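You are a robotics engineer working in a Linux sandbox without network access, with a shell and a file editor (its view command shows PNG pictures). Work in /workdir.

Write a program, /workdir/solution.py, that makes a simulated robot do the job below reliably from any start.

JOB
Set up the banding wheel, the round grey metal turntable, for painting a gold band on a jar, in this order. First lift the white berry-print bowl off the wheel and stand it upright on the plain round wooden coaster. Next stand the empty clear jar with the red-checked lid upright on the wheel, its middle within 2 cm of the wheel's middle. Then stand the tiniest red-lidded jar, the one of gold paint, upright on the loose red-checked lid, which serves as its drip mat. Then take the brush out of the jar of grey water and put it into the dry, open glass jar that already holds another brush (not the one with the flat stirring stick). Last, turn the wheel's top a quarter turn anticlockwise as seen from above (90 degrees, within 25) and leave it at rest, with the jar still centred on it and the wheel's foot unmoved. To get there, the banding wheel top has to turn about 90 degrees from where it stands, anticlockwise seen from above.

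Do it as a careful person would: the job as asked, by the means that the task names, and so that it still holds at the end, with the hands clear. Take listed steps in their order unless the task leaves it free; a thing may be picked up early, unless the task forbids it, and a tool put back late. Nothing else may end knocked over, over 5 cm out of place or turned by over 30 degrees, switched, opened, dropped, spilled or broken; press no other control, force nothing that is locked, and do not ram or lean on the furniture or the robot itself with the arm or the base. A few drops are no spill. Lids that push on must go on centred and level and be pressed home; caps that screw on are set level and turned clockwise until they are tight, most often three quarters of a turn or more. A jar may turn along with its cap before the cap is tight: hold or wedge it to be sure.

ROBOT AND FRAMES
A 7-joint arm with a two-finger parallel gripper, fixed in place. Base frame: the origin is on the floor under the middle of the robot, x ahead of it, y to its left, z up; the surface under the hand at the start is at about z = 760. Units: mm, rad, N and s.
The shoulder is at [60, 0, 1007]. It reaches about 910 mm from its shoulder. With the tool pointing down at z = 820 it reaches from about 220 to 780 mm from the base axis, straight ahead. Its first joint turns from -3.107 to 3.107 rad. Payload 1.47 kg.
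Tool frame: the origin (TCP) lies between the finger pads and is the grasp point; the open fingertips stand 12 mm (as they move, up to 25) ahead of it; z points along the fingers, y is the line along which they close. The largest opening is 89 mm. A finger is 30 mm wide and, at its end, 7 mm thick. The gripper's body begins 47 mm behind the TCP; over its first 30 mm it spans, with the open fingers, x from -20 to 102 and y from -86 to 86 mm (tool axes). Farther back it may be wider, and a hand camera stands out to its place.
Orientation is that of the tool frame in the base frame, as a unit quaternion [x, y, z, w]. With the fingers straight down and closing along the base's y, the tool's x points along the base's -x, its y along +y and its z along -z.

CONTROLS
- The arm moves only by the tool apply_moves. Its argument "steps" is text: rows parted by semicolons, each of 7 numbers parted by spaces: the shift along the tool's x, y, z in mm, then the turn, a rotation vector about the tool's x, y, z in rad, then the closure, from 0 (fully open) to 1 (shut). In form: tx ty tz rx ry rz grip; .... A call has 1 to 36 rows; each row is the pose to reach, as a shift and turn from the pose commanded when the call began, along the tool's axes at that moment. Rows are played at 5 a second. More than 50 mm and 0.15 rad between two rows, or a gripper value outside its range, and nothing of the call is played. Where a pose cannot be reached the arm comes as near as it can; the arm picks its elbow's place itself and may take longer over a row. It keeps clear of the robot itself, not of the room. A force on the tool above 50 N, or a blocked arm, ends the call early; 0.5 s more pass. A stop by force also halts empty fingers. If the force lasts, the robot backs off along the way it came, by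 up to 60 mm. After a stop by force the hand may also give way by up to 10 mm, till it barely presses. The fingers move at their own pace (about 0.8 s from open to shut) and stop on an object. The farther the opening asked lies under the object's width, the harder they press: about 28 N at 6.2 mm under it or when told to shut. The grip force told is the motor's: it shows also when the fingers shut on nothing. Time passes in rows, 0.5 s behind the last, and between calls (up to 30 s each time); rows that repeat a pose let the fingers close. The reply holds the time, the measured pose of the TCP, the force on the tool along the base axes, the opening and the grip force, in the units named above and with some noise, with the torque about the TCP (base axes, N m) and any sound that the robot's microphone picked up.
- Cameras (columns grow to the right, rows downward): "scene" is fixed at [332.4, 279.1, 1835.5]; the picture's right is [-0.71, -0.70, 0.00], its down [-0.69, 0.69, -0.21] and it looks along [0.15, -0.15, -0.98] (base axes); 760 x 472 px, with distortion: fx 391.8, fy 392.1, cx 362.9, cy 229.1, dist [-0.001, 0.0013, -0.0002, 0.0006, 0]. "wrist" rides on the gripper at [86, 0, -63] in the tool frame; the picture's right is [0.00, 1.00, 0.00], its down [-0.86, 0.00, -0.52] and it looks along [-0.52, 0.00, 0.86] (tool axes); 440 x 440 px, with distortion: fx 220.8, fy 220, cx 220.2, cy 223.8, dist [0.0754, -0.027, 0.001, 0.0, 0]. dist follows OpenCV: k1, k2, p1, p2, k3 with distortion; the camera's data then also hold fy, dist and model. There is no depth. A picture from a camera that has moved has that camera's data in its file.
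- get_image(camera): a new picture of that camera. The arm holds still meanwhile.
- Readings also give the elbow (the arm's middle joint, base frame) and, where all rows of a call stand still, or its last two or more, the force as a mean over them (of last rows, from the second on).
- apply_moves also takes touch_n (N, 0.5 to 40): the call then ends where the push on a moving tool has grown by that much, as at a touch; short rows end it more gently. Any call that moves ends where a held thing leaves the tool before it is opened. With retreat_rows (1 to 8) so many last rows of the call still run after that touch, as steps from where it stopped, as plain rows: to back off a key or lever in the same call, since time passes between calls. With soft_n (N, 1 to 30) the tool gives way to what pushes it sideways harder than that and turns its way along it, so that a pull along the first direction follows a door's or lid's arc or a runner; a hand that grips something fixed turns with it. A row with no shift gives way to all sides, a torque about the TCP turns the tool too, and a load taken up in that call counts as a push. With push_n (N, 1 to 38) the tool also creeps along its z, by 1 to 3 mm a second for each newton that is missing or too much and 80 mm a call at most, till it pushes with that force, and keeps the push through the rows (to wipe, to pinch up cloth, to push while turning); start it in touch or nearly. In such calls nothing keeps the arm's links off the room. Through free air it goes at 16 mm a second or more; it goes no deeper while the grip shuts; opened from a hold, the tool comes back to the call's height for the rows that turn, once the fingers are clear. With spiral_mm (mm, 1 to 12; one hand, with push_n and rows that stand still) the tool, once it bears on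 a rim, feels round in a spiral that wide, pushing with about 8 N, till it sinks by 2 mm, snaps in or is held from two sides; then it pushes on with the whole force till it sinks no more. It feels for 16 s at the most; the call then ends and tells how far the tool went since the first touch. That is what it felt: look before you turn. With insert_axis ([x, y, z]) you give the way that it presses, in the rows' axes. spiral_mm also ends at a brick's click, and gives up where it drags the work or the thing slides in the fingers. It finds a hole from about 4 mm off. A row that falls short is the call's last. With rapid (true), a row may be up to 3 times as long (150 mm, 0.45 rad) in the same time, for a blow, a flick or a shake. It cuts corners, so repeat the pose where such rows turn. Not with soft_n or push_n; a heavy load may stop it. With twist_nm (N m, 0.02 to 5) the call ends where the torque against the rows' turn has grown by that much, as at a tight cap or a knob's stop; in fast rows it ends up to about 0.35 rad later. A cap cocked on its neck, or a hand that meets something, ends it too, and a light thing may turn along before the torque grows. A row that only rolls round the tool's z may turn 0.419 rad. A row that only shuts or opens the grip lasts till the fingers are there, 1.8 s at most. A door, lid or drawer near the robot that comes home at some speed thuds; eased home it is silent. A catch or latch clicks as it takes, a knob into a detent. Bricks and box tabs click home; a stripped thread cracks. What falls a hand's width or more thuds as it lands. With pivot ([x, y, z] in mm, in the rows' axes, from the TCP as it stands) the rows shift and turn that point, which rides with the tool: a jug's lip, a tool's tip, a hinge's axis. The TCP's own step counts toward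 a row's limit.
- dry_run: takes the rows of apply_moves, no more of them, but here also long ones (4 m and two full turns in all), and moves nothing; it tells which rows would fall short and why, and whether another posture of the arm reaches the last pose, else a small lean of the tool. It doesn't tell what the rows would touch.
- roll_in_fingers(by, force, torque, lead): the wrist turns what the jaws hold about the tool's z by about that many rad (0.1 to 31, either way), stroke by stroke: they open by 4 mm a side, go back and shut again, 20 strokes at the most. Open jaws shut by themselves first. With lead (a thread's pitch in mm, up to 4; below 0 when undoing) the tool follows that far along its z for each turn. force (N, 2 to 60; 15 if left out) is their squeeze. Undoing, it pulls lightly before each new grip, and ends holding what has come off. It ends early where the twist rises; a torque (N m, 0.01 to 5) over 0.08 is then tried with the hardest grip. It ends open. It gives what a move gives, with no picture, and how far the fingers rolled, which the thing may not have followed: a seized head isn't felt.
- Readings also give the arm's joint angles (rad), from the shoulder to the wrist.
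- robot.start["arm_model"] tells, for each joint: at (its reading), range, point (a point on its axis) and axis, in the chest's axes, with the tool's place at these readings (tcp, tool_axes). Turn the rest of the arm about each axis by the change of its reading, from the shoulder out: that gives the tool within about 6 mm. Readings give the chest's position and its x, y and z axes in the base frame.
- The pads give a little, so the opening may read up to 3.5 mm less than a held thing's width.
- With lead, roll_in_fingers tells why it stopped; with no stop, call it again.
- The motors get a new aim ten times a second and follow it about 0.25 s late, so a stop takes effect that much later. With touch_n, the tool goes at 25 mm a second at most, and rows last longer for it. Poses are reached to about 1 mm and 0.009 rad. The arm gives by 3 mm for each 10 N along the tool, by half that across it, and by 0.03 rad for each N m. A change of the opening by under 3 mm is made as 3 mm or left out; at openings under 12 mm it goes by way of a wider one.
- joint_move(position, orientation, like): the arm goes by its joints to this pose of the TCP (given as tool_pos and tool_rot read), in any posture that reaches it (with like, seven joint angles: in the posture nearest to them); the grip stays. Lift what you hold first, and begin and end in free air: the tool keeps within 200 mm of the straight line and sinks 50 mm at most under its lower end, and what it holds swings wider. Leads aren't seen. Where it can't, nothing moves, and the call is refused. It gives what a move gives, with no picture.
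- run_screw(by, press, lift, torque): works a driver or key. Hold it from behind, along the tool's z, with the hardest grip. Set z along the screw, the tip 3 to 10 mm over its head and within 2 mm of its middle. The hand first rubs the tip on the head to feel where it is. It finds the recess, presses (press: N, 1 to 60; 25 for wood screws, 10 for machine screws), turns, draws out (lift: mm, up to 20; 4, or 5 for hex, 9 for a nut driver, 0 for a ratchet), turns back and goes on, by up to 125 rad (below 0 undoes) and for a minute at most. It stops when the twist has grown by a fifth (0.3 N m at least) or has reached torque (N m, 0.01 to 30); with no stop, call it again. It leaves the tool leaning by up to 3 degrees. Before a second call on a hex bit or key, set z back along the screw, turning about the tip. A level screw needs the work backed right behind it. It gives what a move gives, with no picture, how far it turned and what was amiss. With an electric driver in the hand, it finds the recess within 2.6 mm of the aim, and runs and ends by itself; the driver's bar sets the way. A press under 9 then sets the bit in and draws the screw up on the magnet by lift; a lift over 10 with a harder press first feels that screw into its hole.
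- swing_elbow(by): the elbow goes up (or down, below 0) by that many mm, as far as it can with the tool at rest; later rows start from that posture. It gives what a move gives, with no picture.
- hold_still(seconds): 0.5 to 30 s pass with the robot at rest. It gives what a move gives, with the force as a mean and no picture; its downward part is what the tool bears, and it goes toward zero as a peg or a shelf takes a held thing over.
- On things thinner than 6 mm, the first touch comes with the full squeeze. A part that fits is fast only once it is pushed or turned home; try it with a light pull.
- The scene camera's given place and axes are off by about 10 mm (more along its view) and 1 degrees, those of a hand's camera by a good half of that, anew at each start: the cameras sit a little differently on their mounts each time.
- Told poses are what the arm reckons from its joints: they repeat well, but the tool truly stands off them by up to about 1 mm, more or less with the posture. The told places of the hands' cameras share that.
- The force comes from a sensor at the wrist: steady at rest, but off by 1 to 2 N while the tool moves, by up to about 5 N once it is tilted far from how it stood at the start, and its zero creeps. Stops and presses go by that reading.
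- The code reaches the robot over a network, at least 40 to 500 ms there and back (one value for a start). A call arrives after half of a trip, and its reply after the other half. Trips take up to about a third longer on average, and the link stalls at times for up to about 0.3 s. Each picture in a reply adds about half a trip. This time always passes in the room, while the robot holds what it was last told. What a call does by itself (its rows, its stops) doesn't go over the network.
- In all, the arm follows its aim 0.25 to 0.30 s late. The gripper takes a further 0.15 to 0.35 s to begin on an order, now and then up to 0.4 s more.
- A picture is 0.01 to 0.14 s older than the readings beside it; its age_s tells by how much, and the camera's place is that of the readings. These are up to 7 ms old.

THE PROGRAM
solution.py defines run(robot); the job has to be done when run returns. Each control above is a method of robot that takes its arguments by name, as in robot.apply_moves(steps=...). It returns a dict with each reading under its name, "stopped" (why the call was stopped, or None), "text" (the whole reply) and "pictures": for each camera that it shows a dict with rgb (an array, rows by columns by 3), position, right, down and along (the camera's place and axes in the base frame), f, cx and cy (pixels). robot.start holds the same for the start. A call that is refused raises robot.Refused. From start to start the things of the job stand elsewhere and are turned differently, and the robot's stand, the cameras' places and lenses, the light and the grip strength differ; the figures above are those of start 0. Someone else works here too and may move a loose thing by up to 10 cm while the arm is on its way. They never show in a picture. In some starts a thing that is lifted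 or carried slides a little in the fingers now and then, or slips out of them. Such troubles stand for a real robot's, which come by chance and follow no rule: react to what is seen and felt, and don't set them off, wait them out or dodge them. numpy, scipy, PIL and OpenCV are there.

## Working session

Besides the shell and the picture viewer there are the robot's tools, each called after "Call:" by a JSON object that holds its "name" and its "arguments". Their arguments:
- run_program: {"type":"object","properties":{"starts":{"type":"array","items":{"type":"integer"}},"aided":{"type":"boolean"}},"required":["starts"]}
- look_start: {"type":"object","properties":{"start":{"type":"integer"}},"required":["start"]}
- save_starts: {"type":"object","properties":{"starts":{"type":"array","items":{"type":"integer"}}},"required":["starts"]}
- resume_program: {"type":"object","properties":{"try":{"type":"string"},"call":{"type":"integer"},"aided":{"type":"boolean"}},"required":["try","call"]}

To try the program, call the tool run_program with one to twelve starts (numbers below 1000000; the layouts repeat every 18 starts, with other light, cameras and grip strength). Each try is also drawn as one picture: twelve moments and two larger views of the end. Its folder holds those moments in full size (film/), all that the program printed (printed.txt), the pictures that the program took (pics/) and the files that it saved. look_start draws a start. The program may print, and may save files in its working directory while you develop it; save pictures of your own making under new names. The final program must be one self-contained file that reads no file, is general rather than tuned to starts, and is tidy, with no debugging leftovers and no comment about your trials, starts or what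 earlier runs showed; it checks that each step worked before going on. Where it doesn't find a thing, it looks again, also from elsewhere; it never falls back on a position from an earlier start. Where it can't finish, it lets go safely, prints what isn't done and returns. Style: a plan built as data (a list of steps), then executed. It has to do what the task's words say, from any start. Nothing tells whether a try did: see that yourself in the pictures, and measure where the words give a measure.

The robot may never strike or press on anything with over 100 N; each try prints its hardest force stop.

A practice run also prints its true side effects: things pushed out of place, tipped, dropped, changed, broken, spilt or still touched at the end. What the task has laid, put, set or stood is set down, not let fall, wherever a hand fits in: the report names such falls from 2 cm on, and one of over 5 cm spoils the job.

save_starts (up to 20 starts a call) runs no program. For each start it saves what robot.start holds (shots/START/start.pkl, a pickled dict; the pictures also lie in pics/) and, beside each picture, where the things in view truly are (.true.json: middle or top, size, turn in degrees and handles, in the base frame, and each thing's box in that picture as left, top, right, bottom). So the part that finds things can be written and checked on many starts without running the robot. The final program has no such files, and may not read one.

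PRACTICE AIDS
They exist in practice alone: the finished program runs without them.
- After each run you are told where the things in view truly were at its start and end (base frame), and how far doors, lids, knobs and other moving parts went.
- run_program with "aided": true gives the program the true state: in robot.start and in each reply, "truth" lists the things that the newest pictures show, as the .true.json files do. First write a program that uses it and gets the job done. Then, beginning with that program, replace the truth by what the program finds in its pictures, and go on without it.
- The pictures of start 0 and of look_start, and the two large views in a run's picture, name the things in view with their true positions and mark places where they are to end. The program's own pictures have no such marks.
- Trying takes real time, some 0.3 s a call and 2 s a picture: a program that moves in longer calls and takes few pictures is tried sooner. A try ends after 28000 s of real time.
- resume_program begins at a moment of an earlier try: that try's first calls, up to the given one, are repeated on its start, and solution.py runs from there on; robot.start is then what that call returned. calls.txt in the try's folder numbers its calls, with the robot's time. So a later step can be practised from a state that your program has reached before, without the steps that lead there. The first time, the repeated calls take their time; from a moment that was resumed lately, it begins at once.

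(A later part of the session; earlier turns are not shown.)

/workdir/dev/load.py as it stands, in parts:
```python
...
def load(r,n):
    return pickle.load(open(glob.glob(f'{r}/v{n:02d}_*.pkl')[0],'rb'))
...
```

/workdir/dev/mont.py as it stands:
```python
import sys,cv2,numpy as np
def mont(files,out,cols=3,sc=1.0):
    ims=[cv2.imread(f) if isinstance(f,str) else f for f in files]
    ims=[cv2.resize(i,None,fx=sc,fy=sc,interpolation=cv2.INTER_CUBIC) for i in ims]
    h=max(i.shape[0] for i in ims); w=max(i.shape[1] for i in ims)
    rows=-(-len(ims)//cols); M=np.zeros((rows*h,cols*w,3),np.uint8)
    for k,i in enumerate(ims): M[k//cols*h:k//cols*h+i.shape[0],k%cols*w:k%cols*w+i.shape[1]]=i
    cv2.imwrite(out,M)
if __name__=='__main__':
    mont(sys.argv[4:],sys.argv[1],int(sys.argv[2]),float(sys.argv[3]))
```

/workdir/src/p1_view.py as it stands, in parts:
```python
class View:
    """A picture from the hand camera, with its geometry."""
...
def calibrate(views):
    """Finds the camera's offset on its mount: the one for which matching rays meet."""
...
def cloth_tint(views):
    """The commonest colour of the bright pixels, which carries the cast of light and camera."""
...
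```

Call:
{"name": "run_program", "arguments": {"starts": [31,32,29,38,39,40,41,42,43,44,45,20], "aided": true}}

```text
start 31: the program ran to its end; ended at 278 s after 153 calls; force stops 0; side effects: none; picture: runs/016_start31/film.png
truly, at the start (base frame, mm): finished berry bowl middle [580.0, 470.0, 860.0], turned -90.0 degrees; plain coaster middle [318.0, 340.0, 767.0], turned -116.0 degrees; empty jar middle [756.0, -99.0, 806.0], turned -90.0 degrees; banding wheel top [580.0, 470.0, 830.0], turned -90.0 degrees; small paint jar middle [666.0, -157.0, 791.0], turned -90.0 degrees; spare lid middle [362.0, 189.0, 765.0], turned -173.0 degrees; 25 mm flat brush middle [855.0, 79.0, 869.0], turned -53.0 degrees; brush jar middle [908.0, -55.0, 805.0], turned -73.0 degrees; banding wheel top middle [580.0, 470.0, 823.0], turned to 0.0 degrees (shut 0.0, open 360.0)
truly, at the end (base frame, mm): finished berry bowl middle [317.0, 340.0, 804.0], turned -79.0 degrees; plain coaster middle [318.0, 340.0, 767.0], turned -116.0 degrees; empty jar middle [579.0, 470.0, 866.0], turned 53.0 degrees; spare lid middle [362.0, 189.0, 765.0], turned -173.0 degrees; 25 mm flat brush middle [893.0, -73.0, 876.0], turned -136.0 degrees; brush jar middle [908.0, -55.0, 805.0], turned -73.0 degrees; banding wheel top middle [580.0, 470.0, 823.0], turned to 92.7 degrees (shut 0.0, open 360.0); empty jar lid middle [579.0, 470.0, 900.0], turned 53.0 degrees; small paint jar lid middle [361.0, 189.0, 812.0], turned -43.0 degrees; banding wheel middle [580.0, 470.0, 785.0], turned -90.0 degrees; flat paper bag middle [715.0, 222.0, 766.0], turned -90.0 degrees; flat paper bag middle [718.0, 216.0, 762.0], turned -90.0 degrees; glue jar lid middle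 [702.0, -23.0, 851.0], turned -90.0 degrees; cotton wad middle [589.0, -26.0, 774.0]; rinse water jar middle [845.0, 93.0, 823.0], turned -65.0 degrees; glue jar middle [702.0, -23.0, 811.0], turned -90.0 degrees
truly, parts that move: banding wheel top turns from 0 (shut) to 360 (open) degrees: 0 at the start, -0.1 to 93.3 on the way, 92.7 at the end
done: stand the bowl on the coaster
done: stand the empty jar on the middle of the wheel
done: stand the paint jar on the loose lid
done: move the brush into the dry brush jar
done: turn the wheel a quarter turn anticlockwise

start 32: the program ran to its end; ended at 344 s after 181 calls; force stops 0; side effects: none; picture: runs/016_start32/film.png
truly, at the start (base frame, mm): finished berry bowl middle [580.0, 470.0, 860.0], turned -90.0 degrees; plain coaster middle [300.0, 311.0, 767.0], turned 85.0 degrees; empty jar middle [756.0, -99.0, 806.0], turned -90.0 degrees; banding wheel top [580.0, 470.0, 830.0], turned -90.0 degrees; small paint jar middle [666.0, -157.0, 791.0], turned -90.0 degrees; spare lid middle [341.0, 132.0, 765.0], turned -103.0 degrees; 25 mm flat brush middle [855.0, 79.0, 869.0], turned -53.0 degrees; brush jar middle [908.0, -55.0, 805.0], turned -73.0 degrees; banding wheel top middle [580.0, 470.0, 823.0], turned to 0.0 degrees (shut 0.0, open 360.0)
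truly, at the end (base frame, mm): finished berry bowl middle [299.0, 311.0, 804.0], turned -81.0 degrees; plain coaster middle [300.0, 311.0, 767.0], turned 85.0 degrees; empty jar middle [579.0, 471.0, 866.0], turned 50.0 degrees; banding wheel top [580.0, 470.0, 830.0], turned 0.0 degrees; small paint jar middle [341.0, 131.0, 793.0], turned -51.0 degrees; spare lid middle [341.0, 132.0, 765.0], turned -103.0 degrees; 25 mm flat brush middle [890.0, -69.0, 876.0], turned -136.0 degrees; brush jar middle [908.0, -55.0, 805.0], turned -73.0 degrees; banding wheel top middle [580.0, 470.0, 823.0], turned to 90.5 degrees (shut 0.0, open 360.0); empty jar lid middle [579.0, 471.0, 900.0], turned 50.0 degrees; flat paper bag middle [715.0, 222.0, 766.0], turned -90.0 degrees; flat paper bag middle [718.0, 216.0, 762.0], turned -90.0 degrees; small paint jar lid middle [341.0, 131.0, 812.0], turned -51.0 degrees; banding wheel middle [580.0, 470.0, 785.0], turned -90.0 degrees; glue jar lid middle [702.0, -23.0, 851.0], turned -90.0 degrees; cotton wad middle [589.0, -26.0, 774.0]
truly, parts that move: banding wheel top turns from 0 (shut) to 360 (open) degrees: 0 at the start, -0.3 to 91.4 on the way, 90.5 at the end
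done: stand the bowl on the coaster
done: stand the empty jar on the middle of the wheel
done: stand the paint jar on the loose lid
done: move the brush into the dry brush jar
done: turn the wheel a quarter turn anticlockwise

start 29: the program ran to its end; ended at 261 s after 154 calls; force stops 0; side effects: none; picture: runs/016_start29/film.png
truly, at the start (base frame, mm): finished berry bowl middle [580.0, 420.0, 860.0], turned -90.0 degrees; plain coaster middle [406.0, 287.0, 767.0], turned 4.0 degrees; empty jar middle [756.0, -149.0, 806.0], turned -90.0 degrees; banding wheel top [580.0, 420.0, 830.0], turned -90.0 degrees; small paint jar middle [666.0, -207.0, 791.0], turned -90.0 degrees; spare lid middle [332.0, 123.0, 765.0], turned 71.0 degrees; 25 mm flat brush middle [855.0, 29.0, 869.0], turned -53.0 degrees; brush jar middle [908.0, -105.0, 805.0], turned -73.0 degrees; banding wheel top middle [580.0, 420.0, 823.0], turned to 0.0 degrees (shut 0.0, open 360.0); glue jar lid middle [702.0, -73.0, 851.0], turned -90.0 degrees; cotton wad middle [589.0, -76.0, 774.0]; cotton wad middle [606.0, -98.0, 786.0]; cotton pad middle [613.0, -133.0, 778.0]; crumpled plastic film middle [548.0, -173.0, 777.0], its own corners [[492.0, -58.0, 768.0], [514.0, -279.0, 770.0], [611.0, -292.0, 770.0], [564.0, -102.0, 768.0]], 97% lying open; berry print dish middle [397.0, -201.0, 781.0], turned -90.0 degrees; twist of napkin middle [516.0, -201.0, 770.0], turned -90.0 degrees
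truly, at the end (base frame, mm): finished berry bowl middle [407.0, 288.0, 804.0], turned -89.0 degrees; empty jar middle [579.0, 421.0, 866.0], turned 54.0 degrees; small paint jar middle [331.0, 122.0, 793.0], turned -47.0 degrees; spare lid middle [332.0, 123.0, 765.0], turned 71.0 degrees; 25 mm flat brush middle [894.0, -125.0, 876.0], turned -134.0 degrees; brush jar middle [908.0, -105.0, 805.0], turned -73.0 degrees; banding wheel top middle [580.0, 420.0, 823.0], turned to 93.8 degrees (shut 0.0, open 360.0); empty jar lid middle [579.0, 421.0, 900.0], turned 54.0 degrees; flat paper bag middle [715.0, 172.0, 766.0], turned -90.0 degrees; flat paper bag middle [718.0, 166.0, 762.0], turned -90.0 degrees; small paint jar lid middle [331.0, 122.0, 812.0], turned -47.0 degrees; glue jar lid middle [702.0, -73.0, 851.0], turned -90.0 degrees; cotton wad middle [589.0, -76.0, 774.0]; rinse water jar middle [845.0, 43.0, 823.0], turned -65.0 degrees; glue jar middle [702.0, -73.0, 811.0], turned -90.0 degrees; cotton wad middle [606.0, -98.0, 786.0]
truly, parts that move: banding wheel top turns from 0 (shut) to 360 (open) degrees: 0 at the start, 0 to 94.3 on the way, 93.8 at the end
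done: stand the bowl on the coaster
done: stand the empty jar on the middle of the wheel
done: stand the paint jar on the loose lid
done: move the brush into the dry brush jar
done: turn the wheel a quarter turn anticlockwise

start 38: the program ran to its end; ended at 325 s after 154 calls; force stops 0; side effects: none; picture: runs/016_start38/film.png
truly, at the start (base frame, mm): finished berry bowl middle [580.0, 420.0, 860.0], turned -90.0 degrees; plain coaster middle [412.0, 491.0, 767.0], turned 148.0 degrees; empty jar middle [756.0, -149.0, 806.0], turned -90.0 degrees; banding wheel top [580.0, 420.0, 830.0], turned -90.0 degrees; small paint jar middle [666.0, -207.0, 791.0], turned -90.0 degrees; spare lid middle [338.0, 277.0, 765.0], turned 98.0 degrees; 25 mm flat brush middle [855.0, 29.0, 869.0], turned -53.0 degrees; brush jar middle [908.0, -105.0, 805.0], turned -73.0 degrees; banding wheel top middle [580.0, 420.0, 823.0], turned to 0.0 degrees (shut 0.0, open 360.0); crumpled plastic film middle [548.0, -173.0, 777.0], its own corners [[492.0, -58.0, 768.0], [514.0, -279.0, 770.0], [611.0, -292.0, 770.0], [564.0, -102.0, 768.0]], 97% lying open; twist of napkin middle [516.0, -201.0, 770.0], turned -90.0 degrees; berry print dish middle [397.0, -201.0, 781.0], turned -90.0 degrees; small paint jar lid middle [666.0, -207.0, 811.0], turned -90.0 degrees; woven mat middle [420.0, -210.0, 764.0], turned -94.0 degrees; glue jar lid middle [702.0, -73.0, 851.0], turned -90.0 degrees; cotton pad middle [613.0, -133.0, 778.0]
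truly, at the end (base frame, mm): finished berry bowl middle [412.0, 492.0, 804.0], turned -75.0 degrees; plain coaster middle [412.0, 491.0, 767.0], turned 148.0 degrees; empty jar middle [579.0, 422.0, 866.0], turned 50.0 degrees; small paint jar middle [338.0, 278.0, 793.0], turned -26.0 degrees; spare lid middle [338.0, 277.0, 765.0], turned 98.0 degrees; 25 mm flat brush middle [891.0, -123.0, 876.0], turned -133.0 degrees; brush jar middle [908.0, -105.0, 805.0], turned -73.0 degrees; banding wheel top middle [580.0, 420.0, 823.0], turned to 90.3 degrees (shut 0.0, open 360.0); empty jar lid middle [579.0, 422.0, 900.0], turned 50.0 degrees; small paint jar lid middle [338.0, 278.0, 812.0], turned -26.0 degrees; flat paper bag middle [715.0, 172.0, 766.0], turned -90.0 degrees; flat paper bag middle [718.0, 166.0, 762.0], turned -90.0 degrees; glue jar lid middle [702.0, -73.0, 851.0], turned -90.0 degrees; cotton wad middle [589.0, -76.0, 774.0]; rinse water jar middle [845.0, 43.0, 823.0], turned -65.0 degrees; glue jar middle [702.0, -73.0, 811.0], turned -90.0 degrees
truly, parts that move: banding wheel top turns from 0 (shut) to 360 (open) degrees: 0 at the start, -1.8 to 91.6 on the way, 90.3 at the end
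done: stand the bowl on the coaster
done: stand the empty jar on the middle of the wheel
done: stand the paint jar on the loose lid
done: move the brush into the dry brush jar
done: turn the wheel a quarter turn anticlockwise

start 39: the program ran to its end; ended at 332 s after 154 calls; force stops 0; side effects: none; picture: runs/016_start39/film.png
truly, at the start (base frame, mm): finished berry bowl middle [580.0, 420.0, 860.0], turned -90.0 degrees; plain coaster middle [367.0, 342.0, 767.0], turned -6.0 degrees; empty jar middle [756.0, -149.0, 806.0], turned -90.0 degrees; banding wheel top [580.0, 420.0, 830.0], turned -90.0 degrees; small paint jar middle [666.0, -207.0, 791.0], turned -90.0 degrees; spare lid middle [405.0, 97.0, 765.0], turned -5.0 degrees; 25 mm flat brush middle [855.0, 29.0, 869.0], turned -53.0 degrees; brush jar middle [908.0, -105.0, 805.0], turned -73.0 degrees; banding wheel top middle [580.0, 420.0, 823.0], turned to 0.0 degrees (shut 0.0, open 360.0); banding wheel middle [580.0, 420.0, 785.0], turned -90.0 degrees; flat paper bag middle [715.0, 172.0, 766.0], turned -90.0 degrees; flat paper bag middle [718.0, 166.0, 762.0], turned -90.0 degrees
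truly, at the end (base frame, mm): finished berry bowl middle [368.0, 342.0, 804.0], turned -81.0 degrees; plain coaster middle [367.0, 342.0, 767.0], turned -6.0 degrees; empty jar middle [580.0, 420.0, 866.0], turned 52.0 degrees; small paint jar middle [405.0, 96.0, 793.0], turned -56.0 degrees; spare lid middle [405.0, 97.0, 765.0], turned -5.0 degrees; 25 mm flat brush middle [892.0, -123.0, 876.0], turned -134.0 degrees; brush jar middle [908.0, -105.0, 805.0], turned -73.0 degrees; banding wheel top middle [580.0, 420.0, 823.0], turned to 90.7 degrees (shut 0.0, open 360.0); empty jar lid middle [580.0, 420.0, 900.0], turned 52.0 degrees; small paint jar lid middle [405.0, 96.0, 812.0], turned -56.0 degrees; banding wheel middle [580.0, 420.0, 785.0], turned -90.0 degrees; flat paper bag middle [715.0, 172.0, 766.0], turned -90.0 degrees; flat paper bag middle [718.0, 166.0, 762.0], turned -90.0 degrees; glue jar lid middle [702.0, -73.0, 851.0], turned -90.0 degrees; cotton wad middle [589.0, -76.0, 774.0]; rinse water jar middle [845.0, 43.0, 823.0], turned -65.0 degrees
truly, parts that move: banding wheel top turns from 0 (shut) to 360 (open) degrees: 0 at the start, -1.3 to 91.3 on the way, 90.7 at the end
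done: stand the bowl on the coaster
done: stand the empty jar on the middle of the wheel
done: stand the paint jar on the loose lid
done: move the brush into the dry brush jar
done: turn the wheel a quarter turn anticlockwise

start 40: the program ran to its end; ended at 249 s after 154 calls; force stops 0; side effects: none; picture: runs/016_start40/film.png
truly, at the start (base frame, mm): finished berry bowl middle [580.0, 370.0, 860.0], turned -90.0 degrees; plain coaster middle [361.0, 351.0, 767.0], turned 63.0 degrees; empty jar middle [756.0, -199.0, 806.0], turned -90.0 degrees; banding wheel top [580.0, 370.0, 830.0], turned -90.0 degrees; small paint jar middle [666.0, -257.0, 791.0], turned -90.0 degrees; spare lid middle [336.0, 54.0, 765.0], turned -19.0 degrees; 25 mm flat brush middle [855.0, -21.0, 869.0], turned -53.0 degrees; brush jar middle [908.0, -155.0, 805.0], turned -73.0 degrees; banding wheel top middle [580.0, 370.0, 823.0], turned to 0.0 degrees (shut 0.0, open 360.0)
truly, at the end (base frame, mm): finished berry bowl middle [361.0, 350.0, 804.0], turned -76.0 degrees; plain coaster middle [361.0, 351.0, 767.0], turned 63.0 degrees; empty jar middle [578.0, 373.0, 866.0], turned 55.0 degrees; small paint jar middle [335.0, 53.0, 793.0], turned -56.0 degrees; spare lid middle [336.0, 54.0, 765.0], turned -19.0 degrees; 25 mm flat brush middle [893.0, -173.0, 876.0], turned -137.0 degrees; brush jar middle [908.0, -155.0, 805.0], turned -73.0 degrees; banding wheel top middle [580.0, 370.0, 823.0], turned to 94.2 degrees (shut 0.0, open 360.0); empty jar lid middle [578.0, 373.0, 900.0], turned 55.0 degrees; banding wheel middle [580.0, 370.0, 785.0], turned -90.0 degrees; flat paper bag middle [715.0, 122.0, 766.0], turned -90.0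 degrees; flat paper bag middle [718.0, 116.0, 762.0], turned -90.0 degrees; small paint jar lid middle [335.0, 53.0, 812.0], turned -56.0 degrees; glue jar lid middle [702.0, -123.0, 851.0], turned -90.0 degrees; cotton wad middle [589.0, -126.0, 774.0]; rinse water jar middle [845.0, -7.0, 823.0], turned -65.0 degrees
truly, parts that move: banding wheel top turns from 0 (shut) to 360 (open) degrees: 0 at the start, 0 to 95.5 on the way, 94.2 at the end
done: stand the bowl on the coaster
done: stand the empty jar on the middle of the wheel
done: stand the paint jar on the loose lid
done: move the brush into the dry brush jar
done: turn the wheel a quarter turn anticlockwise

start 41: the program ran to its end; ended at 293 s after 154 calls; force stops 0; side effects: none; picture: runs/016_start41/film.png
truly, at the start (base frame, mm): finished berry bowl middle [580.0, 420.0, 860.0], turned -90.0 degrees; plain coaster middle [390.0, 273.0, 767.0], turned -170.0 degrees; empty jar middle [756.0, -149.0, 806.0], turned -90.0 degrees; banding wheel top [580.0, 420.0, 830.0], turned -90.0 degrees; small paint jar middle [666.0, -207.0, 791.0], turned -90.0 degrees; spare lid middle [483.0, 108.0, 765.0], turned 158.0 degrees; 25 mm flat brush middle [855.0, 29.0, 869.0], turned -53.0 degrees; brush jar middle [908.0, -105.0, 805.0], turned -73.0 degrees; banding wheel top middle [580.0, 420.0, 823.0], turned to 0.0 degrees (shut 0.0, open 360.0); berry print dish middle [397.0, -201.0, 781.0], turned -90.0 degrees; woven mat middle [420.0, -210.0, 764.0], turned -94.0 degrees; twist of napkin middle [516.0, -201.0, 770.0], turned -90.0 degrees; crumpled plastic film middle [548.0, -173.0, 777.0], its own corners [[492.0, -58.0, 768.0], [514.0, -279.0, 770.0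], [611.0, -292.0, 770.0], [564.0, -102.0, 768.0]], 97% lying open; 34 mm flat brush middle [428.0, -398.0, 774.0], turned -155.0 degrees; small paint jar lid middle [666.0, -207.0, 811.0], turned -90.0 degrees; cotton wad middle [606.0, -97.0, 786.0]
truly, at the end (base frame, mm): finished berry bowl middle [389.0, 274.0, 804.0], turned -89.0 degrees; plain coaster middle [390.0, 273.0, 767.0], turned -171.0 degrees; empty jar middle [577.0, 423.0, 866.0], turned 53.0 degrees; small paint jar middle [484.0, 110.0, 793.0], turned -57.0 degrees; spare lid middle [483.0, 108.0, 765.0], turned 158.0 degrees; 25 mm flat brush middle [891.0, -122.0, 876.0], turned -135.0 degrees; brush jar middle [908.0, -105.0, 805.0], turned -73.0 degrees; banding wheel top middle [580.0, 420.0, 823.0], turned to 91.6 degrees (shut 0.0, open 360.0); empty jar lid middle [577.0, 423.0, 900.0], turned 53.0 degrees; small paint jar lid middle [484.0, 110.0, 812.0], turned -57.0 degrees; flat paper bag middle [715.0, 172.0, 766.0], turned -90.0 degrees; flat paper bag middle [718.0, 166.0, 762.0], turned -90.0 degrees; glue jar lid middle [702.0, -73.0, 851.0], turned -90.0 degrees; rinse water jar middle [845.0, 43.0, 823.0], turned -65.0 degrees; glue jar middle [702.0, -73.0, 811.0], turned -90.0 degrees; cotton wad middle [606.0, -97.0, 786.0]
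truly, parts that move: banding wheel top turns from 0 (shut) to 360 (open) degrees: 0 at the start, -1 to 92.9 on the way, 91.6 at the end
done: stand the bowl on the coaster
done: stand the empty jar on the middle of the wheel
done: stand the paint jar on the loose lid
done: move the brush into the dry brush jar
done: turn the wheel a quarter turn anticlockwise

start 42: the program crashed; ended at 219 s after 135 calls; force stops 0; side effects: rinse brush is still touched; picture: runs/016_start42/film.png
truly, at the start (base frame, mm): finished berry bowl middle [579.0, 409.0, 860.0], turned 84.0 degrees; plain coaster middle [410.0, 505.0, 767.0], turned -123.0 degrees; empty jar middle [756.0, -149.0, 806.0], turned -90.0 degrees; banding wheel top [580.0, 420.0, 830.0], turned -90.0 degrees; small paint jar middle [666.0, -207.0, 791.0], turned -90.0 degrees; spare lid middle [343.0, 120.0, 765.0], turned 110.0 degrees; 25 mm flat brush middle [855.0, 29.0, 869.0], turned -53.0 degrees; brush jar middle [908.0, -105.0, 805.0], turned -73.0 degrees; banding wheel top middle [580.0, 420.0, 823.0], turned to -0.0 degrees (shut 0.0, open 360.0); cotton wad middle [589.0, -76.0, 774.0]; cotton wad middle [606.0, -98.0, 786.0]; berry print dish middle [397.0, -201.0, 781.0], turned -90.0 degrees; glue jar lid middle [702.0, -73.0, 851.0], turned -90.0 degrees
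truly, at the end (base frame, mm): finished berry bowl middle [410.0, 504.0, 804.0], turned 101.0 degrees; empty jar middle [582.0, 421.0, 866.0], turned -44.0 degrees; small paint jar middle [345.0, 119.0, 793.0], turned -48.0 degrees; spare lid middle [343.0, 120.0, 765.0], turned 110.0 degrees; 25 mm flat brush middle [898.0, -108.0, 967.0], turned -42.0 degrees; brush jar middle [909.0, -107.0, 805.0], turned -71.0 degrees; banding wheel top middle [580.0, 420.0, 823.0], turned to -1.3 degrees (shut 0.0, open 360.0); tulip middle [981.0, -165.0, 907.0], turned -91.0 degrees; tulip middle [989.0, -198.0, 907.0], turned -88.0 degrees; tulip middle [1015.0, -175.0, 907.0], turned -90.0 degrees; 20 mm flat brush middle [927.0, -132.0, 860.0], turned -56.0 degrees; glass vase middle [995.0, -179.0, 845.0], turned -90.0 degrees; glue jar lid middle [702.0, -73.0, 851.0], turned -90.0 degrees; rinse water jar middle [845.0, 43.0, 823.0], turned -65.0 degrees; glue jar middle [702.0, -73.0, 811.0], turned -90.0 degrees; beeswax jar lid middle [741.0, -321.0, 844.0], turned -77.0 degrees
truly, parts that move: banding wheel top turns from 0 (shut) to 360 (open) degrees: -0 at the start, -1.8 to -0 on the way, -1.3 at the end
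done: stand the bowl on the coaster
done: stand the empty jar on the middle of the wheel
done: stand the paint jar on the loose lid
Traceback (most recent call last):
  File "solution.py", line 932, in move_brush
    if lower_brush(hand, jar, floor, azimuth, side, leeway):
       ~~~~~~~~~~~^^^^^^^^^^^^^^^^^^^^^^^^^^^^^^^^^^^^^^^^^
  File "solution.py", line 862, in lower_brush
    hand.move(pose(14.5, -12), step=10)
    ~~~~~~~~~^^^^^^^^^^^^^^^^^^^^^^^^^^
  File "solution.py", line 529, in move
    raise Trouble("the arm fell short")
<run_path>.Trouble: the arm fell short

During handling of the above exception, another exception occurred:

Traceback (most recent call last):
  File "solution.py", line 1068, in run
    try: _run(spy)
         ~~~~^^^^^
  File "solution.py", line 1020, in run
    while left and carry_out(bench, left[0]):
                   ~~~~~~~~~^^^^^^^^^^^^^^^^
  File "solution.py", line 1009, in carry_out
    if action(bench, *step.arguments):
       ~~~~~~^^^^^^^^^^^^^^^^^^^^^^^^
  File "solution.py", line 939, in move_brush
    hand.move(*[over] * (apart(hand.pose.place, jar.top) < 2 * jar.radius), between, raised, step=20)
               ~~~~~~~^~~~~~~~~~~~~~~~~~~~~~~~~~~~~~~~~~~~~~~~~~~~~~~~~~~~
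TypeError: can't multiply sequence by non-int of type 'numpy.bool'

start 43: the program ran to its end; ended at 289 s after 157 calls; force stops 0; side effects: none; picture: runs/016_start43/film.png
truly, at the start (base frame, mm): finished berry bowl middle [580.0, 370.0, 860.0], turned -90.0 degrees; plain coaster middle [297.0, 61.0, 767.0], turned -76.0 degrees; empty jar middle [756.0, -199.0, 806.0], turned -90.0 degrees; banding wheel top [580.0, 370.0, 830.0], turned -90.0 degrees; small paint jar middle [666.0, -257.0, 791.0], turned -90.0 degrees; spare lid middle [380.0, 197.0, 765.0], turned -172.0 degrees; 25 mm flat brush middle [855.0, -21.0, 869.0], turned -53.0 degrees; brush jar middle [908.0, -155.0, 805.0], turned -73.0 degrees; banding wheel top middle [580.0, 370.0, 823.0], turned to 0.0 degrees (shut 0.0, open 360.0); berry print dish middle [397.0, -251.0, 781.0], turned -90.0 degrees; woven mat middle [420.0, -261.0, 764.0], turned -94.0 degrees; twist of napkin middle [516.0, -251.0, 770.0], turned -90.0 degrees; crumpled plastic film middle [548.0, -223.0, 777.0], its own corners [[492.0, -108.0, 768.0], [514.0, -329.0, 770.0], [611.0, -342.0, 770.0], [564.0, -152.0, 768.0]], 97% lying open; cotton wad middle [606.0, -148.0, 786.0]; cotton pad middle [613.0, -183.0, 778.0]; cotton wad middle [589.0, -126.0, 774.0]
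truly, at the end (base frame, mm): finished berry bowl middle [298.0, 61.0, 804.0], turned -172.0 degrees; empty jar middle [580.0, 373.0, 866.0], turned 54.0 degrees; small paint jar middle [380.0, 196.0, 793.0], turned -66.0 degrees; spare lid middle [380.0, 197.0, 765.0], turned -172.0 degrees; 25 mm flat brush middle [890.0, -169.0, 876.0], turned -137.0 degrees; brush jar middle [908.0, -155.0, 805.0], turned -73.0 degrees; banding wheel top middle [580.0, 370.0, 823.0], turned to 92.1 degrees (shut 0.0, open 360.0); empty jar lid middle [580.0, 373.0, 900.0], turned 54.0 degrees; small paint jar lid middle [380.0, 196.0, 812.0], turned -66.0 degrees; flat paper bag middle [715.0, 122.0, 766.0], turned -90.0 degrees; flat paper bag middle [718.0, 116.0, 762.0], turned -90.0 degrees; glue jar lid middle [702.0, -123.0, 851.0], turned -90.0 degrees; cotton wad middle [589.0, -126.0, 774.0]; rinse water jar middle [845.0, -7.0, 823.0], turned -65.0 degrees; glue jar middle [702.0, -123.0, 811.0], turned -90.0 degrees; cotton wad middle [606.0, -148.0, 786.0]
truly, parts that move: banding wheel top turns from 0 (shut) to 360 (open) degrees: 0 at the start, -1 to 93.2 on the way, 92.1 at the end
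done: stand the bowl on the coaster
done: stand the empty jar on the middle of the wheel
done: stand the paint jar on the loose lid
done: move the brush into the dry brush jar
done: turn the wheel a quarter turn anticlockwise

start 44: the program ran to its end; ended at 301 s after 154 calls; force stops 0; side effects: none; picture: runs/016_start44/film.png
truly, at the start (base frame, mm): finished berry bowl middle [582.0, 408.0, 860.0], turned 178.0 degrees; plain coaster middle [423.0, 531.0, 767.0], turned 133.0 degrees; empty jar middle [756.0, -149.0, 806.0], turned -90.0 degrees; banding wheel top [580.0, 420.0, 830.0], turned -90.0 degrees; small paint jar middle [666.0, -207.0, 791.0], turned -90.0 degrees; spare lid middle [378.0, 198.0, 765.0], turned 41.0 degrees; 25 mm flat brush middle [855.0, 29.0, 869.0], turned -53.0 degrees; brush jar middle [908.0, -105.0, 805.0], turned -73.0 degrees; banding wheel top middle [580.0, 420.0, 823.0], turned to -0.0 degrees (shut 0.0, open 360.0); cotton wad middle [589.0, -76.0, 774.0]; cotton wad middle [606.0, -98.0, 786.0]
truly, at the end (base frame, mm): finished berry bowl middle [424.0, 530.0, 804.0], turned -165.0 degrees; plain coaster middle [423.0, 531.0, 767.0], turned 133.0 degrees; empty jar middle [581.0, 419.0, 866.0], turned 50.0 degrees; small paint jar middle [378.0, 196.0, 793.0], turned -40.0 degrees; spare lid middle [378.0, 198.0, 765.0], turned 41.0 degrees; 25 mm flat brush middle [890.0, -122.0, 876.0], turned -134.0 degrees; brush jar middle [908.0, -105.0, 805.0], turned -73.0 degrees; banding wheel top middle [580.0, 420.0, 823.0], turned to 87.9 degrees (shut 0.0, open 360.0); empty jar lid middle [581.0, 419.0, 900.0], turned 50.0 degrees; small paint jar lid middle [378.0, 196.0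, 812.0], turned -40.0 degrees; flat paper bag middle [715.0, 172.0, 766.0], turned -90.0 degrees; flat paper bag middle [718.0, 166.0, 762.0], turned -90.0 degrees; glue jar lid middle [702.0, -73.0, 851.0], turned -90.0 degrees; cotton wad middle [589.0, -76.0, 774.0]; rinse water jar middle [845.0, 43.0, 823.0], turned -65.0 degrees; glue jar middle [702.0, -73.0, 811.0], turned -90.0 degrees
truly, parts that move: banding wheel top turns from 0 (shut) to 360 (open) degrees: -0 at the start, -2.5 to 89.1 on the way, 87.9 at the end
done: stand the bowl on the coaster
done: stand the empty jar on the middle of the wheel
done: stand the paint jar on the loose lid
done: move the brush into the dry brush jar
done: turn the wheel a quarter turn anticlockwise

start 45: the program ran to its end; ended at 297 s after 177 calls; force stops 0; side effects: none; picture: runs/016_start45/film.png
truly, at the start (base frame, mm): finished berry bowl middle [580.0, 470.0, 860.0], turned -90.0 degrees; plain coaster middle [299.0, 245.0, 767.0], turned 83.0 degrees; empty jar middle [756.0, -99.0, 806.0], turned -90.0 degrees; banding wheel top [580.0, 470.0, 830.0], turned -90.0 degrees; small paint jar middle [666.0, -157.0, 791.0], turned -90.0 degrees; spare lid middle [466.0, 209.0, 765.0], turned -134.0 degrees; 25 mm flat brush middle [855.0, 79.0, 869.0], turned -53.0 degrees; brush jar middle [908.0, -55.0, 805.0], turned -73.0 degrees; banding wheel top middle [580.0, 470.0, 823.0], turned to 0.0 degrees (shut 0.0, open 360.0); berry print dish middle [397.0, -151.0, 781.0], turned -90.0 degrees; woven mat middle [420.0, -161.0, 764.0], turned -94.0 degrees; twist of napkin middle [516.0, -151.0, 770.0], turned -90.0 degrees; crumpled plastic film middle [548.0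, -123.0, 777.0], its own corners [[492.0, -8.0, 768.0], [514.0, -229.0, 770.0], [611.0, -242.0, 770.0], [564.0, -52.0, 768.0]], 97% lying open; 34 mm flat brush middle [428.0, -348.0, 774.0], turned -155.0 degrees
truly, at the end (base frame, mm): finished berry bowl middle [299.0, 244.0, 804.0], turned -87.0 degrees; plain coaster middle [299.0, 245.0, 767.0], turned 83.0 degrees; empty jar middle [582.0, 470.0, 866.0], turned 52.0 degrees; banding wheel top [580.0, 470.0, 830.0], turned 0.0 degrees; small paint jar middle [466.0, 208.0, 793.0], turned -48.0 degrees; spare lid middle [466.0, 209.0, 765.0], turned -134.0 degrees; 25 mm flat brush middle [889.0, -68.0, 876.0], turned -136.0 degrees; brush jar middle [908.0, -55.0, 805.0], turned -73.0 degrees; banding wheel top middle [580.0, 470.0, 823.0], turned to 90.2 degrees (shut 0.0, open 360.0); small paint jar lid middle [466.0, 208.0, 812.0], turned -48.0 degrees; empty jar lid middle [582.0, 470.0, 900.0], turned 52.0 degrees; flat paper bag middle [715.0, 222.0, 766.0], turned -90.0 degrees; flat paper bag middle [718.0, 216.0, 762.0], turned -90.0 degrees; banding wheel middle [580.0, 470.0, 785.0], turned -90.0 degrees; glue jar lid middle [702.0, -23.0, 851.0], turned -90.0 degrees; cotton wad middle [589.0, -26.0, 774.0]
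truly, parts that move: banding wheel top turns from 0 (shut) to 360 (open) degrees: 0 at the start, -0.9 to 90.8 on the way, 90.2 at the end
done: stand the bowl on the coaster
done: stand the empty jar on the middle of the wheel
done: stand the paint jar on the loose lid
move the brush into the dry brush jar: no brush is to be seen in the water jar
done: move the brush into the dry brush jar
done: turn the wheel a quarter turn anticlockwise

start 20: the program ran to its end; ended at 334 s after 154 calls; force stops 0; side effects: none; picture: runs/016_start20/film.png
truly, at the start (base frame, mm): finished berry bowl middle [580.0, 420.0, 860.0], turned -90.0 degrees; plain coaster middle [412.0, 491.0, 767.0], turned 148.0 degrees; empty jar middle [756.0, -149.0, 806.0], turned -90.0 degrees; banding wheel top [580.0, 420.0, 830.0], turned -90.0 degrees; small paint jar middle [666.0, -207.0, 791.0], turned -90.0 degrees; spare lid middle [338.0, 277.0, 765.0], turned 98.0 degrees; 25 mm flat brush middle [855.0, 29.0, 869.0], turned -53.0 degrees; brush jar middle [908.0, -105.0, 805.0], turned -73.0 degrees; banding wheel top middle [580.0, 420.0, 823.0], turned to 0.0 degrees (shut 0.0, open 360.0)
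truly, at the end (base frame, mm): finished berry bowl middle [413.0, 491.0, 804.0], turned -74.0 degrees; plain coaster middle [412.0, 491.0, 767.0], turned 148.0 degrees; empty jar middle [579.0, 421.0, 866.0], turned 52.0 degrees; small paint jar middle [338.0, 276.0, 793.0], turned -27.0 degrees; spare lid middle [338.0, 277.0, 765.0], turned 98.0 degrees; 25 mm flat brush middle [890.0, -120.0, 876.0], turned -134.0 degrees; brush jar middle [908.0, -105.0, 805.0], turned -73.0 degrees; banding wheel top middle [580.0, 420.0, 823.0], turned to 91.4 degrees (shut 0.0, open 360.0); empty jar lid middle [579.0, 421.0, 900.0], turned 52.0 degrees; small paint jar lid middle [338.0, 276.0, 812.0], turned -27.0 degrees; flat paper bag middle [715.0, 172.0, 766.0], turned -90.0 degrees; flat paper bag middle [718.0, 166.0, 762.0], turned -90.0 degrees; glue jar lid middle [702.0, -73.0, 851.0], turned -90.0 degrees; cotton wad middle [589.0, -76.0, 774.0]; rinse water jar middle [845.0, 43.0, 823.0], turned -65.0 degrees; glue jar middle [702.0, -73.0, 811.0], turned -90.0 degrees
truly, parts that move: banding wheel top turns from 0 (shut) to 360 (open) degrees: 0 at the start, 0 to 92.6 on the way, 91.4 at the end
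done: stand the bowl on the coaster
done: stand the empty jar on the middle of the wheel
done: stand the paint jar on the loose lid
done: move the brush into the dry brush jar
done: turn the wheel a quarter turn anticlockwise
```

```bash
cd /workdir && cat > dev/lg.sh <<'EOF'
#!/bin/bash
# lg.sh run from to
awk -v a=$2 -v b=$3 '/^[0-9]/{n=$1} n>=a&&n<=b' /workdir/runs/$1/log.txt | sed -e 's/ q \[[^]]*\]//' -e 's/stopped in row.*/STOP/' -e 's/move_brush/mb/;s/lower_brush/lb/;s/stand_on:/so:/' | grep -v 'inspect>fly\|survey>fly\|inspect pic\|survey pic' | cut -c1-${4:-190}
EOF
chmod +x dev/lg.sh; dev/lg.sh 016_start42 93 140; echo; dev/lg.sh 016_start45 93 135 | grep -v '   T '; echo;  dev/lg.sh 016_start32 1 200 | grep 'find_rounds\|handles\|turn_betw'
```

```text
       find_rounds brush jar [([ 909.1 -105.9  848.7] r33.9 s0.94)]
       handles_in [([ 920.1 -127.9  848.7] [ 24.9 -48.8  83.7] [(0), (26), (28), (28)])]
       find_rounds water jar [([844.8  42.3 885.6] r32.7 s0.95), ([831.7  54.3 891.1] r31.5 s0.33)]
       handles_in [([863.5  22.  885.6] [ 16.  -28.2  94.6] [(10), (14), (22), (25)])]
109 mb:906>fly t=176.9 [714.6, 34.8, 1014.7] w 89.0 F [2.0, -0.3, 1.3] 
110 mb:907 dry would fall short: row 7 (row 7: the arm is stretched; short by 5.0 mm and 0.035 rad; another posture of the ar
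111 mb:907 dry every row is in reach
112 mb:915 t=179.4 [826.0, -29.1, 974.2] w 44.5 F [3.1, -0.2, 2.9] 
113 mb:916>still_there pic 39
114 mb:918 t=183.2 [872.6, 6.7, 938.0] w 44.5 F [2.9, -0.6, 2.4] 
115 mb:921 t=185.2 [872.7, 6.6, 938.3] w 19.5 F [2.9, -0.7, 2.2] 
116 mb:922>grip t=187.2 [872.2, 8.6, 940.6] w 10.9 F [1.9, 1.4, 5.2] 
      T 25 mm flat brush [855.0, 28.0, 871.0] -52.0 70 
117 mb:924 t=188.3 [871.1, 5.4, 941.8] w 10.9 F [2.4, 1.0, 2.6] 
      T 25 mm flat brush [854.0, 25.0, 872.0] -52.0 71 
118 mb:925 t=190.3 [845.4, 42.9, 966.0] w 10.9 F [2.6, -0.5, 2.0] 
      T 25 mm flat brush [839.0, 41.0, 892.0] 21.0 90 
119 mb:926 t=192.6 [844.7, 42.1, 1086.3] w 10.9 F [2.5, -0.6, 1.8] 
      T 25 mm flat brush [839.0, 41.0, 1013.0] 22.0 90 
120 mb:927 t=194.5 [847.7, -30.6, 1085.2] w 10.9 F [1.4, -1.1, 0.4] 
      T 25 mm flat brush [834.0, -28.0, 1012.0] -8.0 91 
121 mb:928>still_there pic 40
122 mb:930 t=196.5 [872.6, -91.5, 1056.6] w 10.9 F [-0.5, -1.1, -0.8] 
      T 25 mm flat brush [879.0, -97.0, 983.0] 135.0 91 
123 mb:932>lb:862 t=198.2 [895.5, -120.4, 1041.5] w 10.9 F [-0.5, -1.3, -1.1] 
      T 25 mm flat brush [892.0, -115.0, 968.0] -44.0 90 
124 mb:932>lb:864 t=199.7 [895.9, -119.6, 1033.5] w 10.9 F [-0.5, -1.1, -0.2] STOP
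      T 25 mm flat brush [892.0, -114.0, 960.0] -45.0 90 
125 mb:934 t=201.0 [895.8, -119.8, 1041.7] w 10.9 F [-0.3, -1.0, -0.9] 
      T 25 mm flat brush [891.0, -114.0, 968.0] -45.0 90 
126 mb:932>lb:862 t=202.0 [897.4, -118.4, 1041.4] w 10.9 F [-0.4, -1.0, -0.8] 
127 mb:932>lb:864 t=207.5 [897.9, -115.9, 967.2] w 10.9 F [-0.7, -0.6, -0.9] STOP
      T 25 mm flat brush [894.0, -111.0, 893.0] -45.0 90 
      T 20 mm flat brush [929.0, -132.0, 861.0] -56.0 58 
128 mb:934 t=210.4 [897.8, -116.1, 1041.9] w 10.9 F [-0.3, -1.0, -0.9] 
      T 25 mm flat brush [894.0, -111.0, 968.0] -45.0 90 
129 mb:932>lb:862 t=211.5 [893.9, -121.2, 1041.6] w 10.9 F [-0.4, -1.0, -1.1] 
      T 25 mm flat brush [890.0, -116.0, 968.0] -47.0 90 
130 mb:932>lb:864 t=213.0 [893.7, -122.5, 1033.9] w 10.9 F [-0.3, -1.1, -0.7] STOP
      T 25 mm flat brush [890.0, -117.0, 960.0] -46.0 90 
131 mb:934 t=214.0 [894.0, -122.0, 1041.5] w 10.9 F [-0.6, -1.2, -0.7] 
      T 25 mm flat brush [890.0, -117.0, 968.0] -46.0 90 
132 mb:932>lb:862 t=215.1 [898.7, -115.7, 1041.8] w 10.9 F [-0.3, -0.8, -1.1] 
      T 25 mm flat brush [895.0, -111.0, 968.0] -46.0 90 
133 mb:932>lb:864 t=216.5 [898.7, -116.7, 1033.2] w 10.9 F [-0.9, -0.9, -0.2] STOP
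      T 25 mm flat brush [895.0, -111.0, 960.0] -47.0 90 
134 mb:934 t=217.8 [898.9, -116.3, 1041.8] w 10.9 F [-0.6, -0.9, -1.1] 
      T 25 mm flat brush [895.0, -111.0, 968.0] -46.0 90 
135 mb:932>lb:862 t=218.7 [901.9, -113.0, 1040.6] w 10.9 F [-0.5, -0.9, -1.1] 
      T 25 mm flat brush [898.0, -108.0, 967.0] -42.0 90 

       find_rounds brush jar [([908.4 -56.4 849.5] r33.7 s0.94)]
       handles_in [([919.8 -78.4 849.5] [ 24.2 -48.9  83.8] [(19), (24), (28), (28)])]
       find_rounds water jar [([844.8  91.9 885.5] r32.7 s0.96), ([831.5 100.8 887.7] r32.2 s0.37)]
       handles_in []
       find_rounds brush jar [([908.2 -56.3 849.5] r33.7 s0.94), ([908.3 -56.3 849.5] r33.7 s0.94)]
       handles_in [([919.6 -78.3 849.5] [ 24.7 -49.   83.6] [(19), (26), (27), (28)])]
       find_rounds brush jar [([908.5 -56.1 849.1] r33.8 s0.90), ([848.2 104.  858.4] r32.5 s0.40)]
       handles_in [([919.1 -77.9 849.1] [ 24.  -48.6  84. ] [(17), (20), (27), (28)])]
       find_rounds water jar [([844.3  91.7 885.7] r32.7 s0.92)]
       handles_in [([859.8  72.4 885.7] [ 19.4 -29.2  93.7] [(11), (12), (18), (26)])]
133 mb:906>fly t=213.1 [714.1, 77.1, 1015.2] w 88.8 F [0.5, 0.0, 0.4] 
134 mb:907 dry every row is in reach
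135 mb:915 t=215.3 [827.3, 16.6, 972.3] w 44.8 F [0.6, 0.3, 0.3] 

       find_rounds bowl [([410.4 -30.4 836.7] r70.6 s0.35)]
       find_rounds wheel [([608.6 483.4 823.6] r86.7 s0.48), ([599.4 479.9 828.4] r88.7 s0.36), ([578.  468.7 837.3] r88.7 s0.31)]
       find_rounds coaster [([299.  310.  773.9] r46.9 s1.00), ([ 673.8 -553.6  777.4] r47.6 s0.42)]
       find_rounds loose lid [([340.1 131.6 769.4] r38.1 s0.97), ([ 779.6 -136.1  781. ] r38.3 s0.48), ([356.9 -36.2 778.7] r37.8 s0.34)]
       find_rounds empty jar [([ 754.6 -100.2  841.9] r32.4 s0.92)]
       find_rounds paint jar [([ 664.9 -157.7  814.2] r21.9 s0.97)]
       find_rounds water jar [([843.   91.9 885.6] r32.6 s0.84)]
       find_rounds brush jar [([906.9 -56.  849.5] r33.6 s0.85), ([ 868.3 -531.   850.8] r34.9 s0.46)]
       find_rounds coaster [([299.2 309.9 774.2] r46.5 s1.00), ([299.2 309.9 774.2] r46.5 s1.00), ([299.2 309.9 774.1] r46.5 s1.00)]
       find_rounds bowl [([429.7 -96.7 888.5] r74.5 s0.45), ([400.1 -59.6 825.9] r71.4 s0.42), ([413.4 -50.7 821.5] r73.9 s0.41), ([ 406.  -106.3  886. ] r73.1 s0.40), ([ 402.1 -126.8  890.1
       find_rounds bowl [([414.1 -59.5 826.6] r73.5 s0.45), ([ 419.2 -108.2  893.9] r69.6 s0.44), ([ 399.1 -137.   887.4] r72.2 s0.38), ([385.7 -71.  824.8] r73.5 s0.37), ([399.8 -61.1 823.3
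       find_rounds bowl [([ 406.7 -112.5  887.8] r69.7 s0.47), ([ 421.1 -107.9  887.1] r73.8 s0.46), ([ 398.6 -139.   891.3] r71.0 s0.42), ([398.7 -63.8 824.5] r71.7 s0.39), ([397.1 -49.7 82
       find_rounds bowl [([580.  471.  882.8] r73.7 s0.51), ([565.5 447.5 886.2] r74.5 s0.33)]
       find_rounds wheel [([578.1 467.7 836. ] r88.7 s0.44)]
       find_rounds coaster [([299.2 310.2 776. ] r46.8 s1.00), ([ 676.5 -549.8  777.4] r47.2 s0.44)]
       find_rounds loose lid [([340.1 131.4 769.4] r38.1 s0.98), ([339.9 131.1 769.7] r37.9 s0.85)]
       find_rounds empty jar [([754.3 -99.7 842.8] r32.0 s0.82)]
       find_rounds paint jar [([ 665.3 -158.1  813.6] r21.7 s0.65)]
       find_rounds water jar [([843.7  91.9 884.6] r32.6 s0.81)]
       find_rounds brush jar [([905.9 -55.5 850.7] r33.4 s0.44), ([ 870.5 -529.   850.2] r34.8 s0.44)]
       find_rounds bowl [([579.2 468.3 889.4] r72.2 s0.96), ([579.2 468.3 889.5] r72.2 s0.94), ([575.2 452.  819.8] r71.4 s0.35), ([565.  459.7 815. ] r71.8 s0.34)]
       find_rounds bowl [([298.1 309.4 833.8] r72.2 s0.97), ([301.7 307.1 823. ] r74.9 s0.62), ([294.7 312.8 826.8] r74.3 s0.56)]
       find_rounds wheel [([580.8 470.4 829.9] r87.9 s0.72), ([581.5 459.2 829.2] r87.0 s0.40)]
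       find_rounds empty jar [([ 754.2 -100.1  842.6] r32.3 s0.89), ([687.5 -14.4 904.6] r31.7 s0.54), ([691.8 -27.8 847.7] r31.1 s0.31)]
       find_rounds empty jar [([580.6 470.  903.3] r32.4 s0.78), ([580.6 469.9 903.4] r32.4 s0.78)]
       find_rounds loose lid [([340.1 131.4 768.8] r38.1 s0.95), ([340.1 131.3 768.8] r38.2 s0.95)]
       find_rounds paint jar [([ 665.  -157.4  814.5] r21.7 s0.94), ([ 750.3 -277.1  821.9] r22.6 s0.42)]
       find_rounds paint jar [([339.4 130.6 815.2] r22.1 s0.81)]
       find_rounds brush jar [([906.7 -56.1 849.9] r33.5 s0.92)]
       handles_in [([916.9 -77.7 849.9] [ 24.5 -48.5  83.9] [(21), (26), (28), (28)])]
       find_rounds water jar [([843.4  91.5 885.2] r32.6 s0.95), ([825.6  99.2 891.9] r31.9 s0.40)]
       handles_in [([858.2  72.4 885.2] [ 21.6 -29.   93.2] [(14), (26), (27), (27)])]
       find_rounds brush jar [([906.8 -56.2 849.3] r33.6 s0.84), ([851.6 109.9 854.3] r33.4 s0.33)]
       handles_in [([917.1 -77.3 849.3] [ 26.3 -48.4  83.5] [(7), (17), (18), (26)]), ([890.5 -69.  849.3] [-3.1 -4.2 99.9] [(8), (10), (15), (21)])]
       handles_in []
       find_rounds wheel [([580.8 470.8 829.4] r87.9 s0.72), ([586.2 469.1 828.2] r88.3 s0.49), ([586.7 464.2 823.5] r89.3 s0.42)]
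       turn_between 0.017453292519943098
       find_rounds wheel [([580.5 470.5 829.4] r87.7 s0.74), ([589.8 457.8 831.5] r86.5 s0.36), ([587.3 474.  831. ] r87.3 s0.33)]
       turn_between 1.5533430342749535
```

```bash
cd /workdir && cat > dev/lib2.py <<'EOF'
import glob,sys,pickle,os,re
sys.path.insert(0,'/workdir/dev')
from mont import mont
for _f in sorted(glob.glob('/workdir/src/p[0-3]*.py')): exec(compile(open(_f).read(),_f,'exec'))
np.set_printoptions(precision=2,suppress=True,linewidth=170)
def ld(r,n): return pickle.load(open(glob.glob(f'/workdir/runs/{r}/v{n:02d}_*.pkl')[0],'rb'))
_C='/workdir/dev/cal2.pkl'
_cache=pickle.load(open(_C,'rb')) if os.path.exists(_C) else {}
def nsurvey(r):
    k=0
    for f in sorted(glob.glob(f'/workdir/runs/{r}/v*.pkl')):
        if 'survey' not in f: break
        k+=1
    return k
def calib(r):
    if r not in _cache:
        vs=[View(ld(r,n),np.zeros(6),np.zeros(2)) for n in range(1,nsurvey(r)+1)]
        _cache[r]=(calibrate(vs),cloth_tint(vs)); pickle.dump(_cache,open(_C,'wb'))
    return _cache[r]
def vw(r,*ns): return [View(ld(r,n),*calib(r)) for n in ns]
def groups(r):
    """(who, [picture numbers], following detector lines)"""
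    out=[];cur=None
    for l in open(f'/workdir/runs/{r}/log.txt'):
        m=re.match(r'\d+ (\S+) pic (\d+)',l)
        if m:
            if cur is None or cur[2] or 'still_there' in m[1] or 'still_there' in cur[0]: cur=[m[1],[],[]]; out.append(cur)
            cur[1].append(int(m[2]))
        elif l.startswith('       ') and cur: cur[2].append(l.strip())
    return out
def tru(r,n,name):
    for m in list(range(n,0,-1))+list(range(n,n+20)):
        try: d=ld(r,m)
        except IndexError: return None
        for t in d['truth'] or []:
            if t['name']==name and 'centre' in t: return t
def dy(r): return tru(r,6,'empty jar')['centre'][1]+149
RUNS=sorted(os.path.basename(os.path.dirname(p)) for p in glob.glob('/workdir/runs/*/v30_*.pkl') if int(os.path.basename(os.path.dirname(p))[:3])>=10)
def bgr(v): return cv2.cvtColor(v.rgb.astype(np.uint8),cv2.COLOR_RGB2BGR)
EOF
python3 - <<'EOF'
import sys; sys.path.insert(0,'dev')
from lib2 import *
ims=[]
for r in ('016_start42','016_start45'):
    g=[x for x in groups(r) if any('find_rounds water jar' in l for l in x[2]) and 'inspect' in x[0]][0]
    vs=vw(r,*g[1]); print(g[1],calib(r)[1])
    for v in vs: ims.append(bgr(v)[80:280,140:340])
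    for v in vs: ims.append(cv2.cvtColor((255*v.wood).astype(np.uint8),cv2.COLOR_GRAY2BGR)[80:280,140:340])
mont(ims,'/tmp/m.png',4,2)
EOF
```

```text
[35, 36, 37, 38] [-0.06 -0.09]
[35, 36, 37, 38] [ 0.01 -0.12]
```

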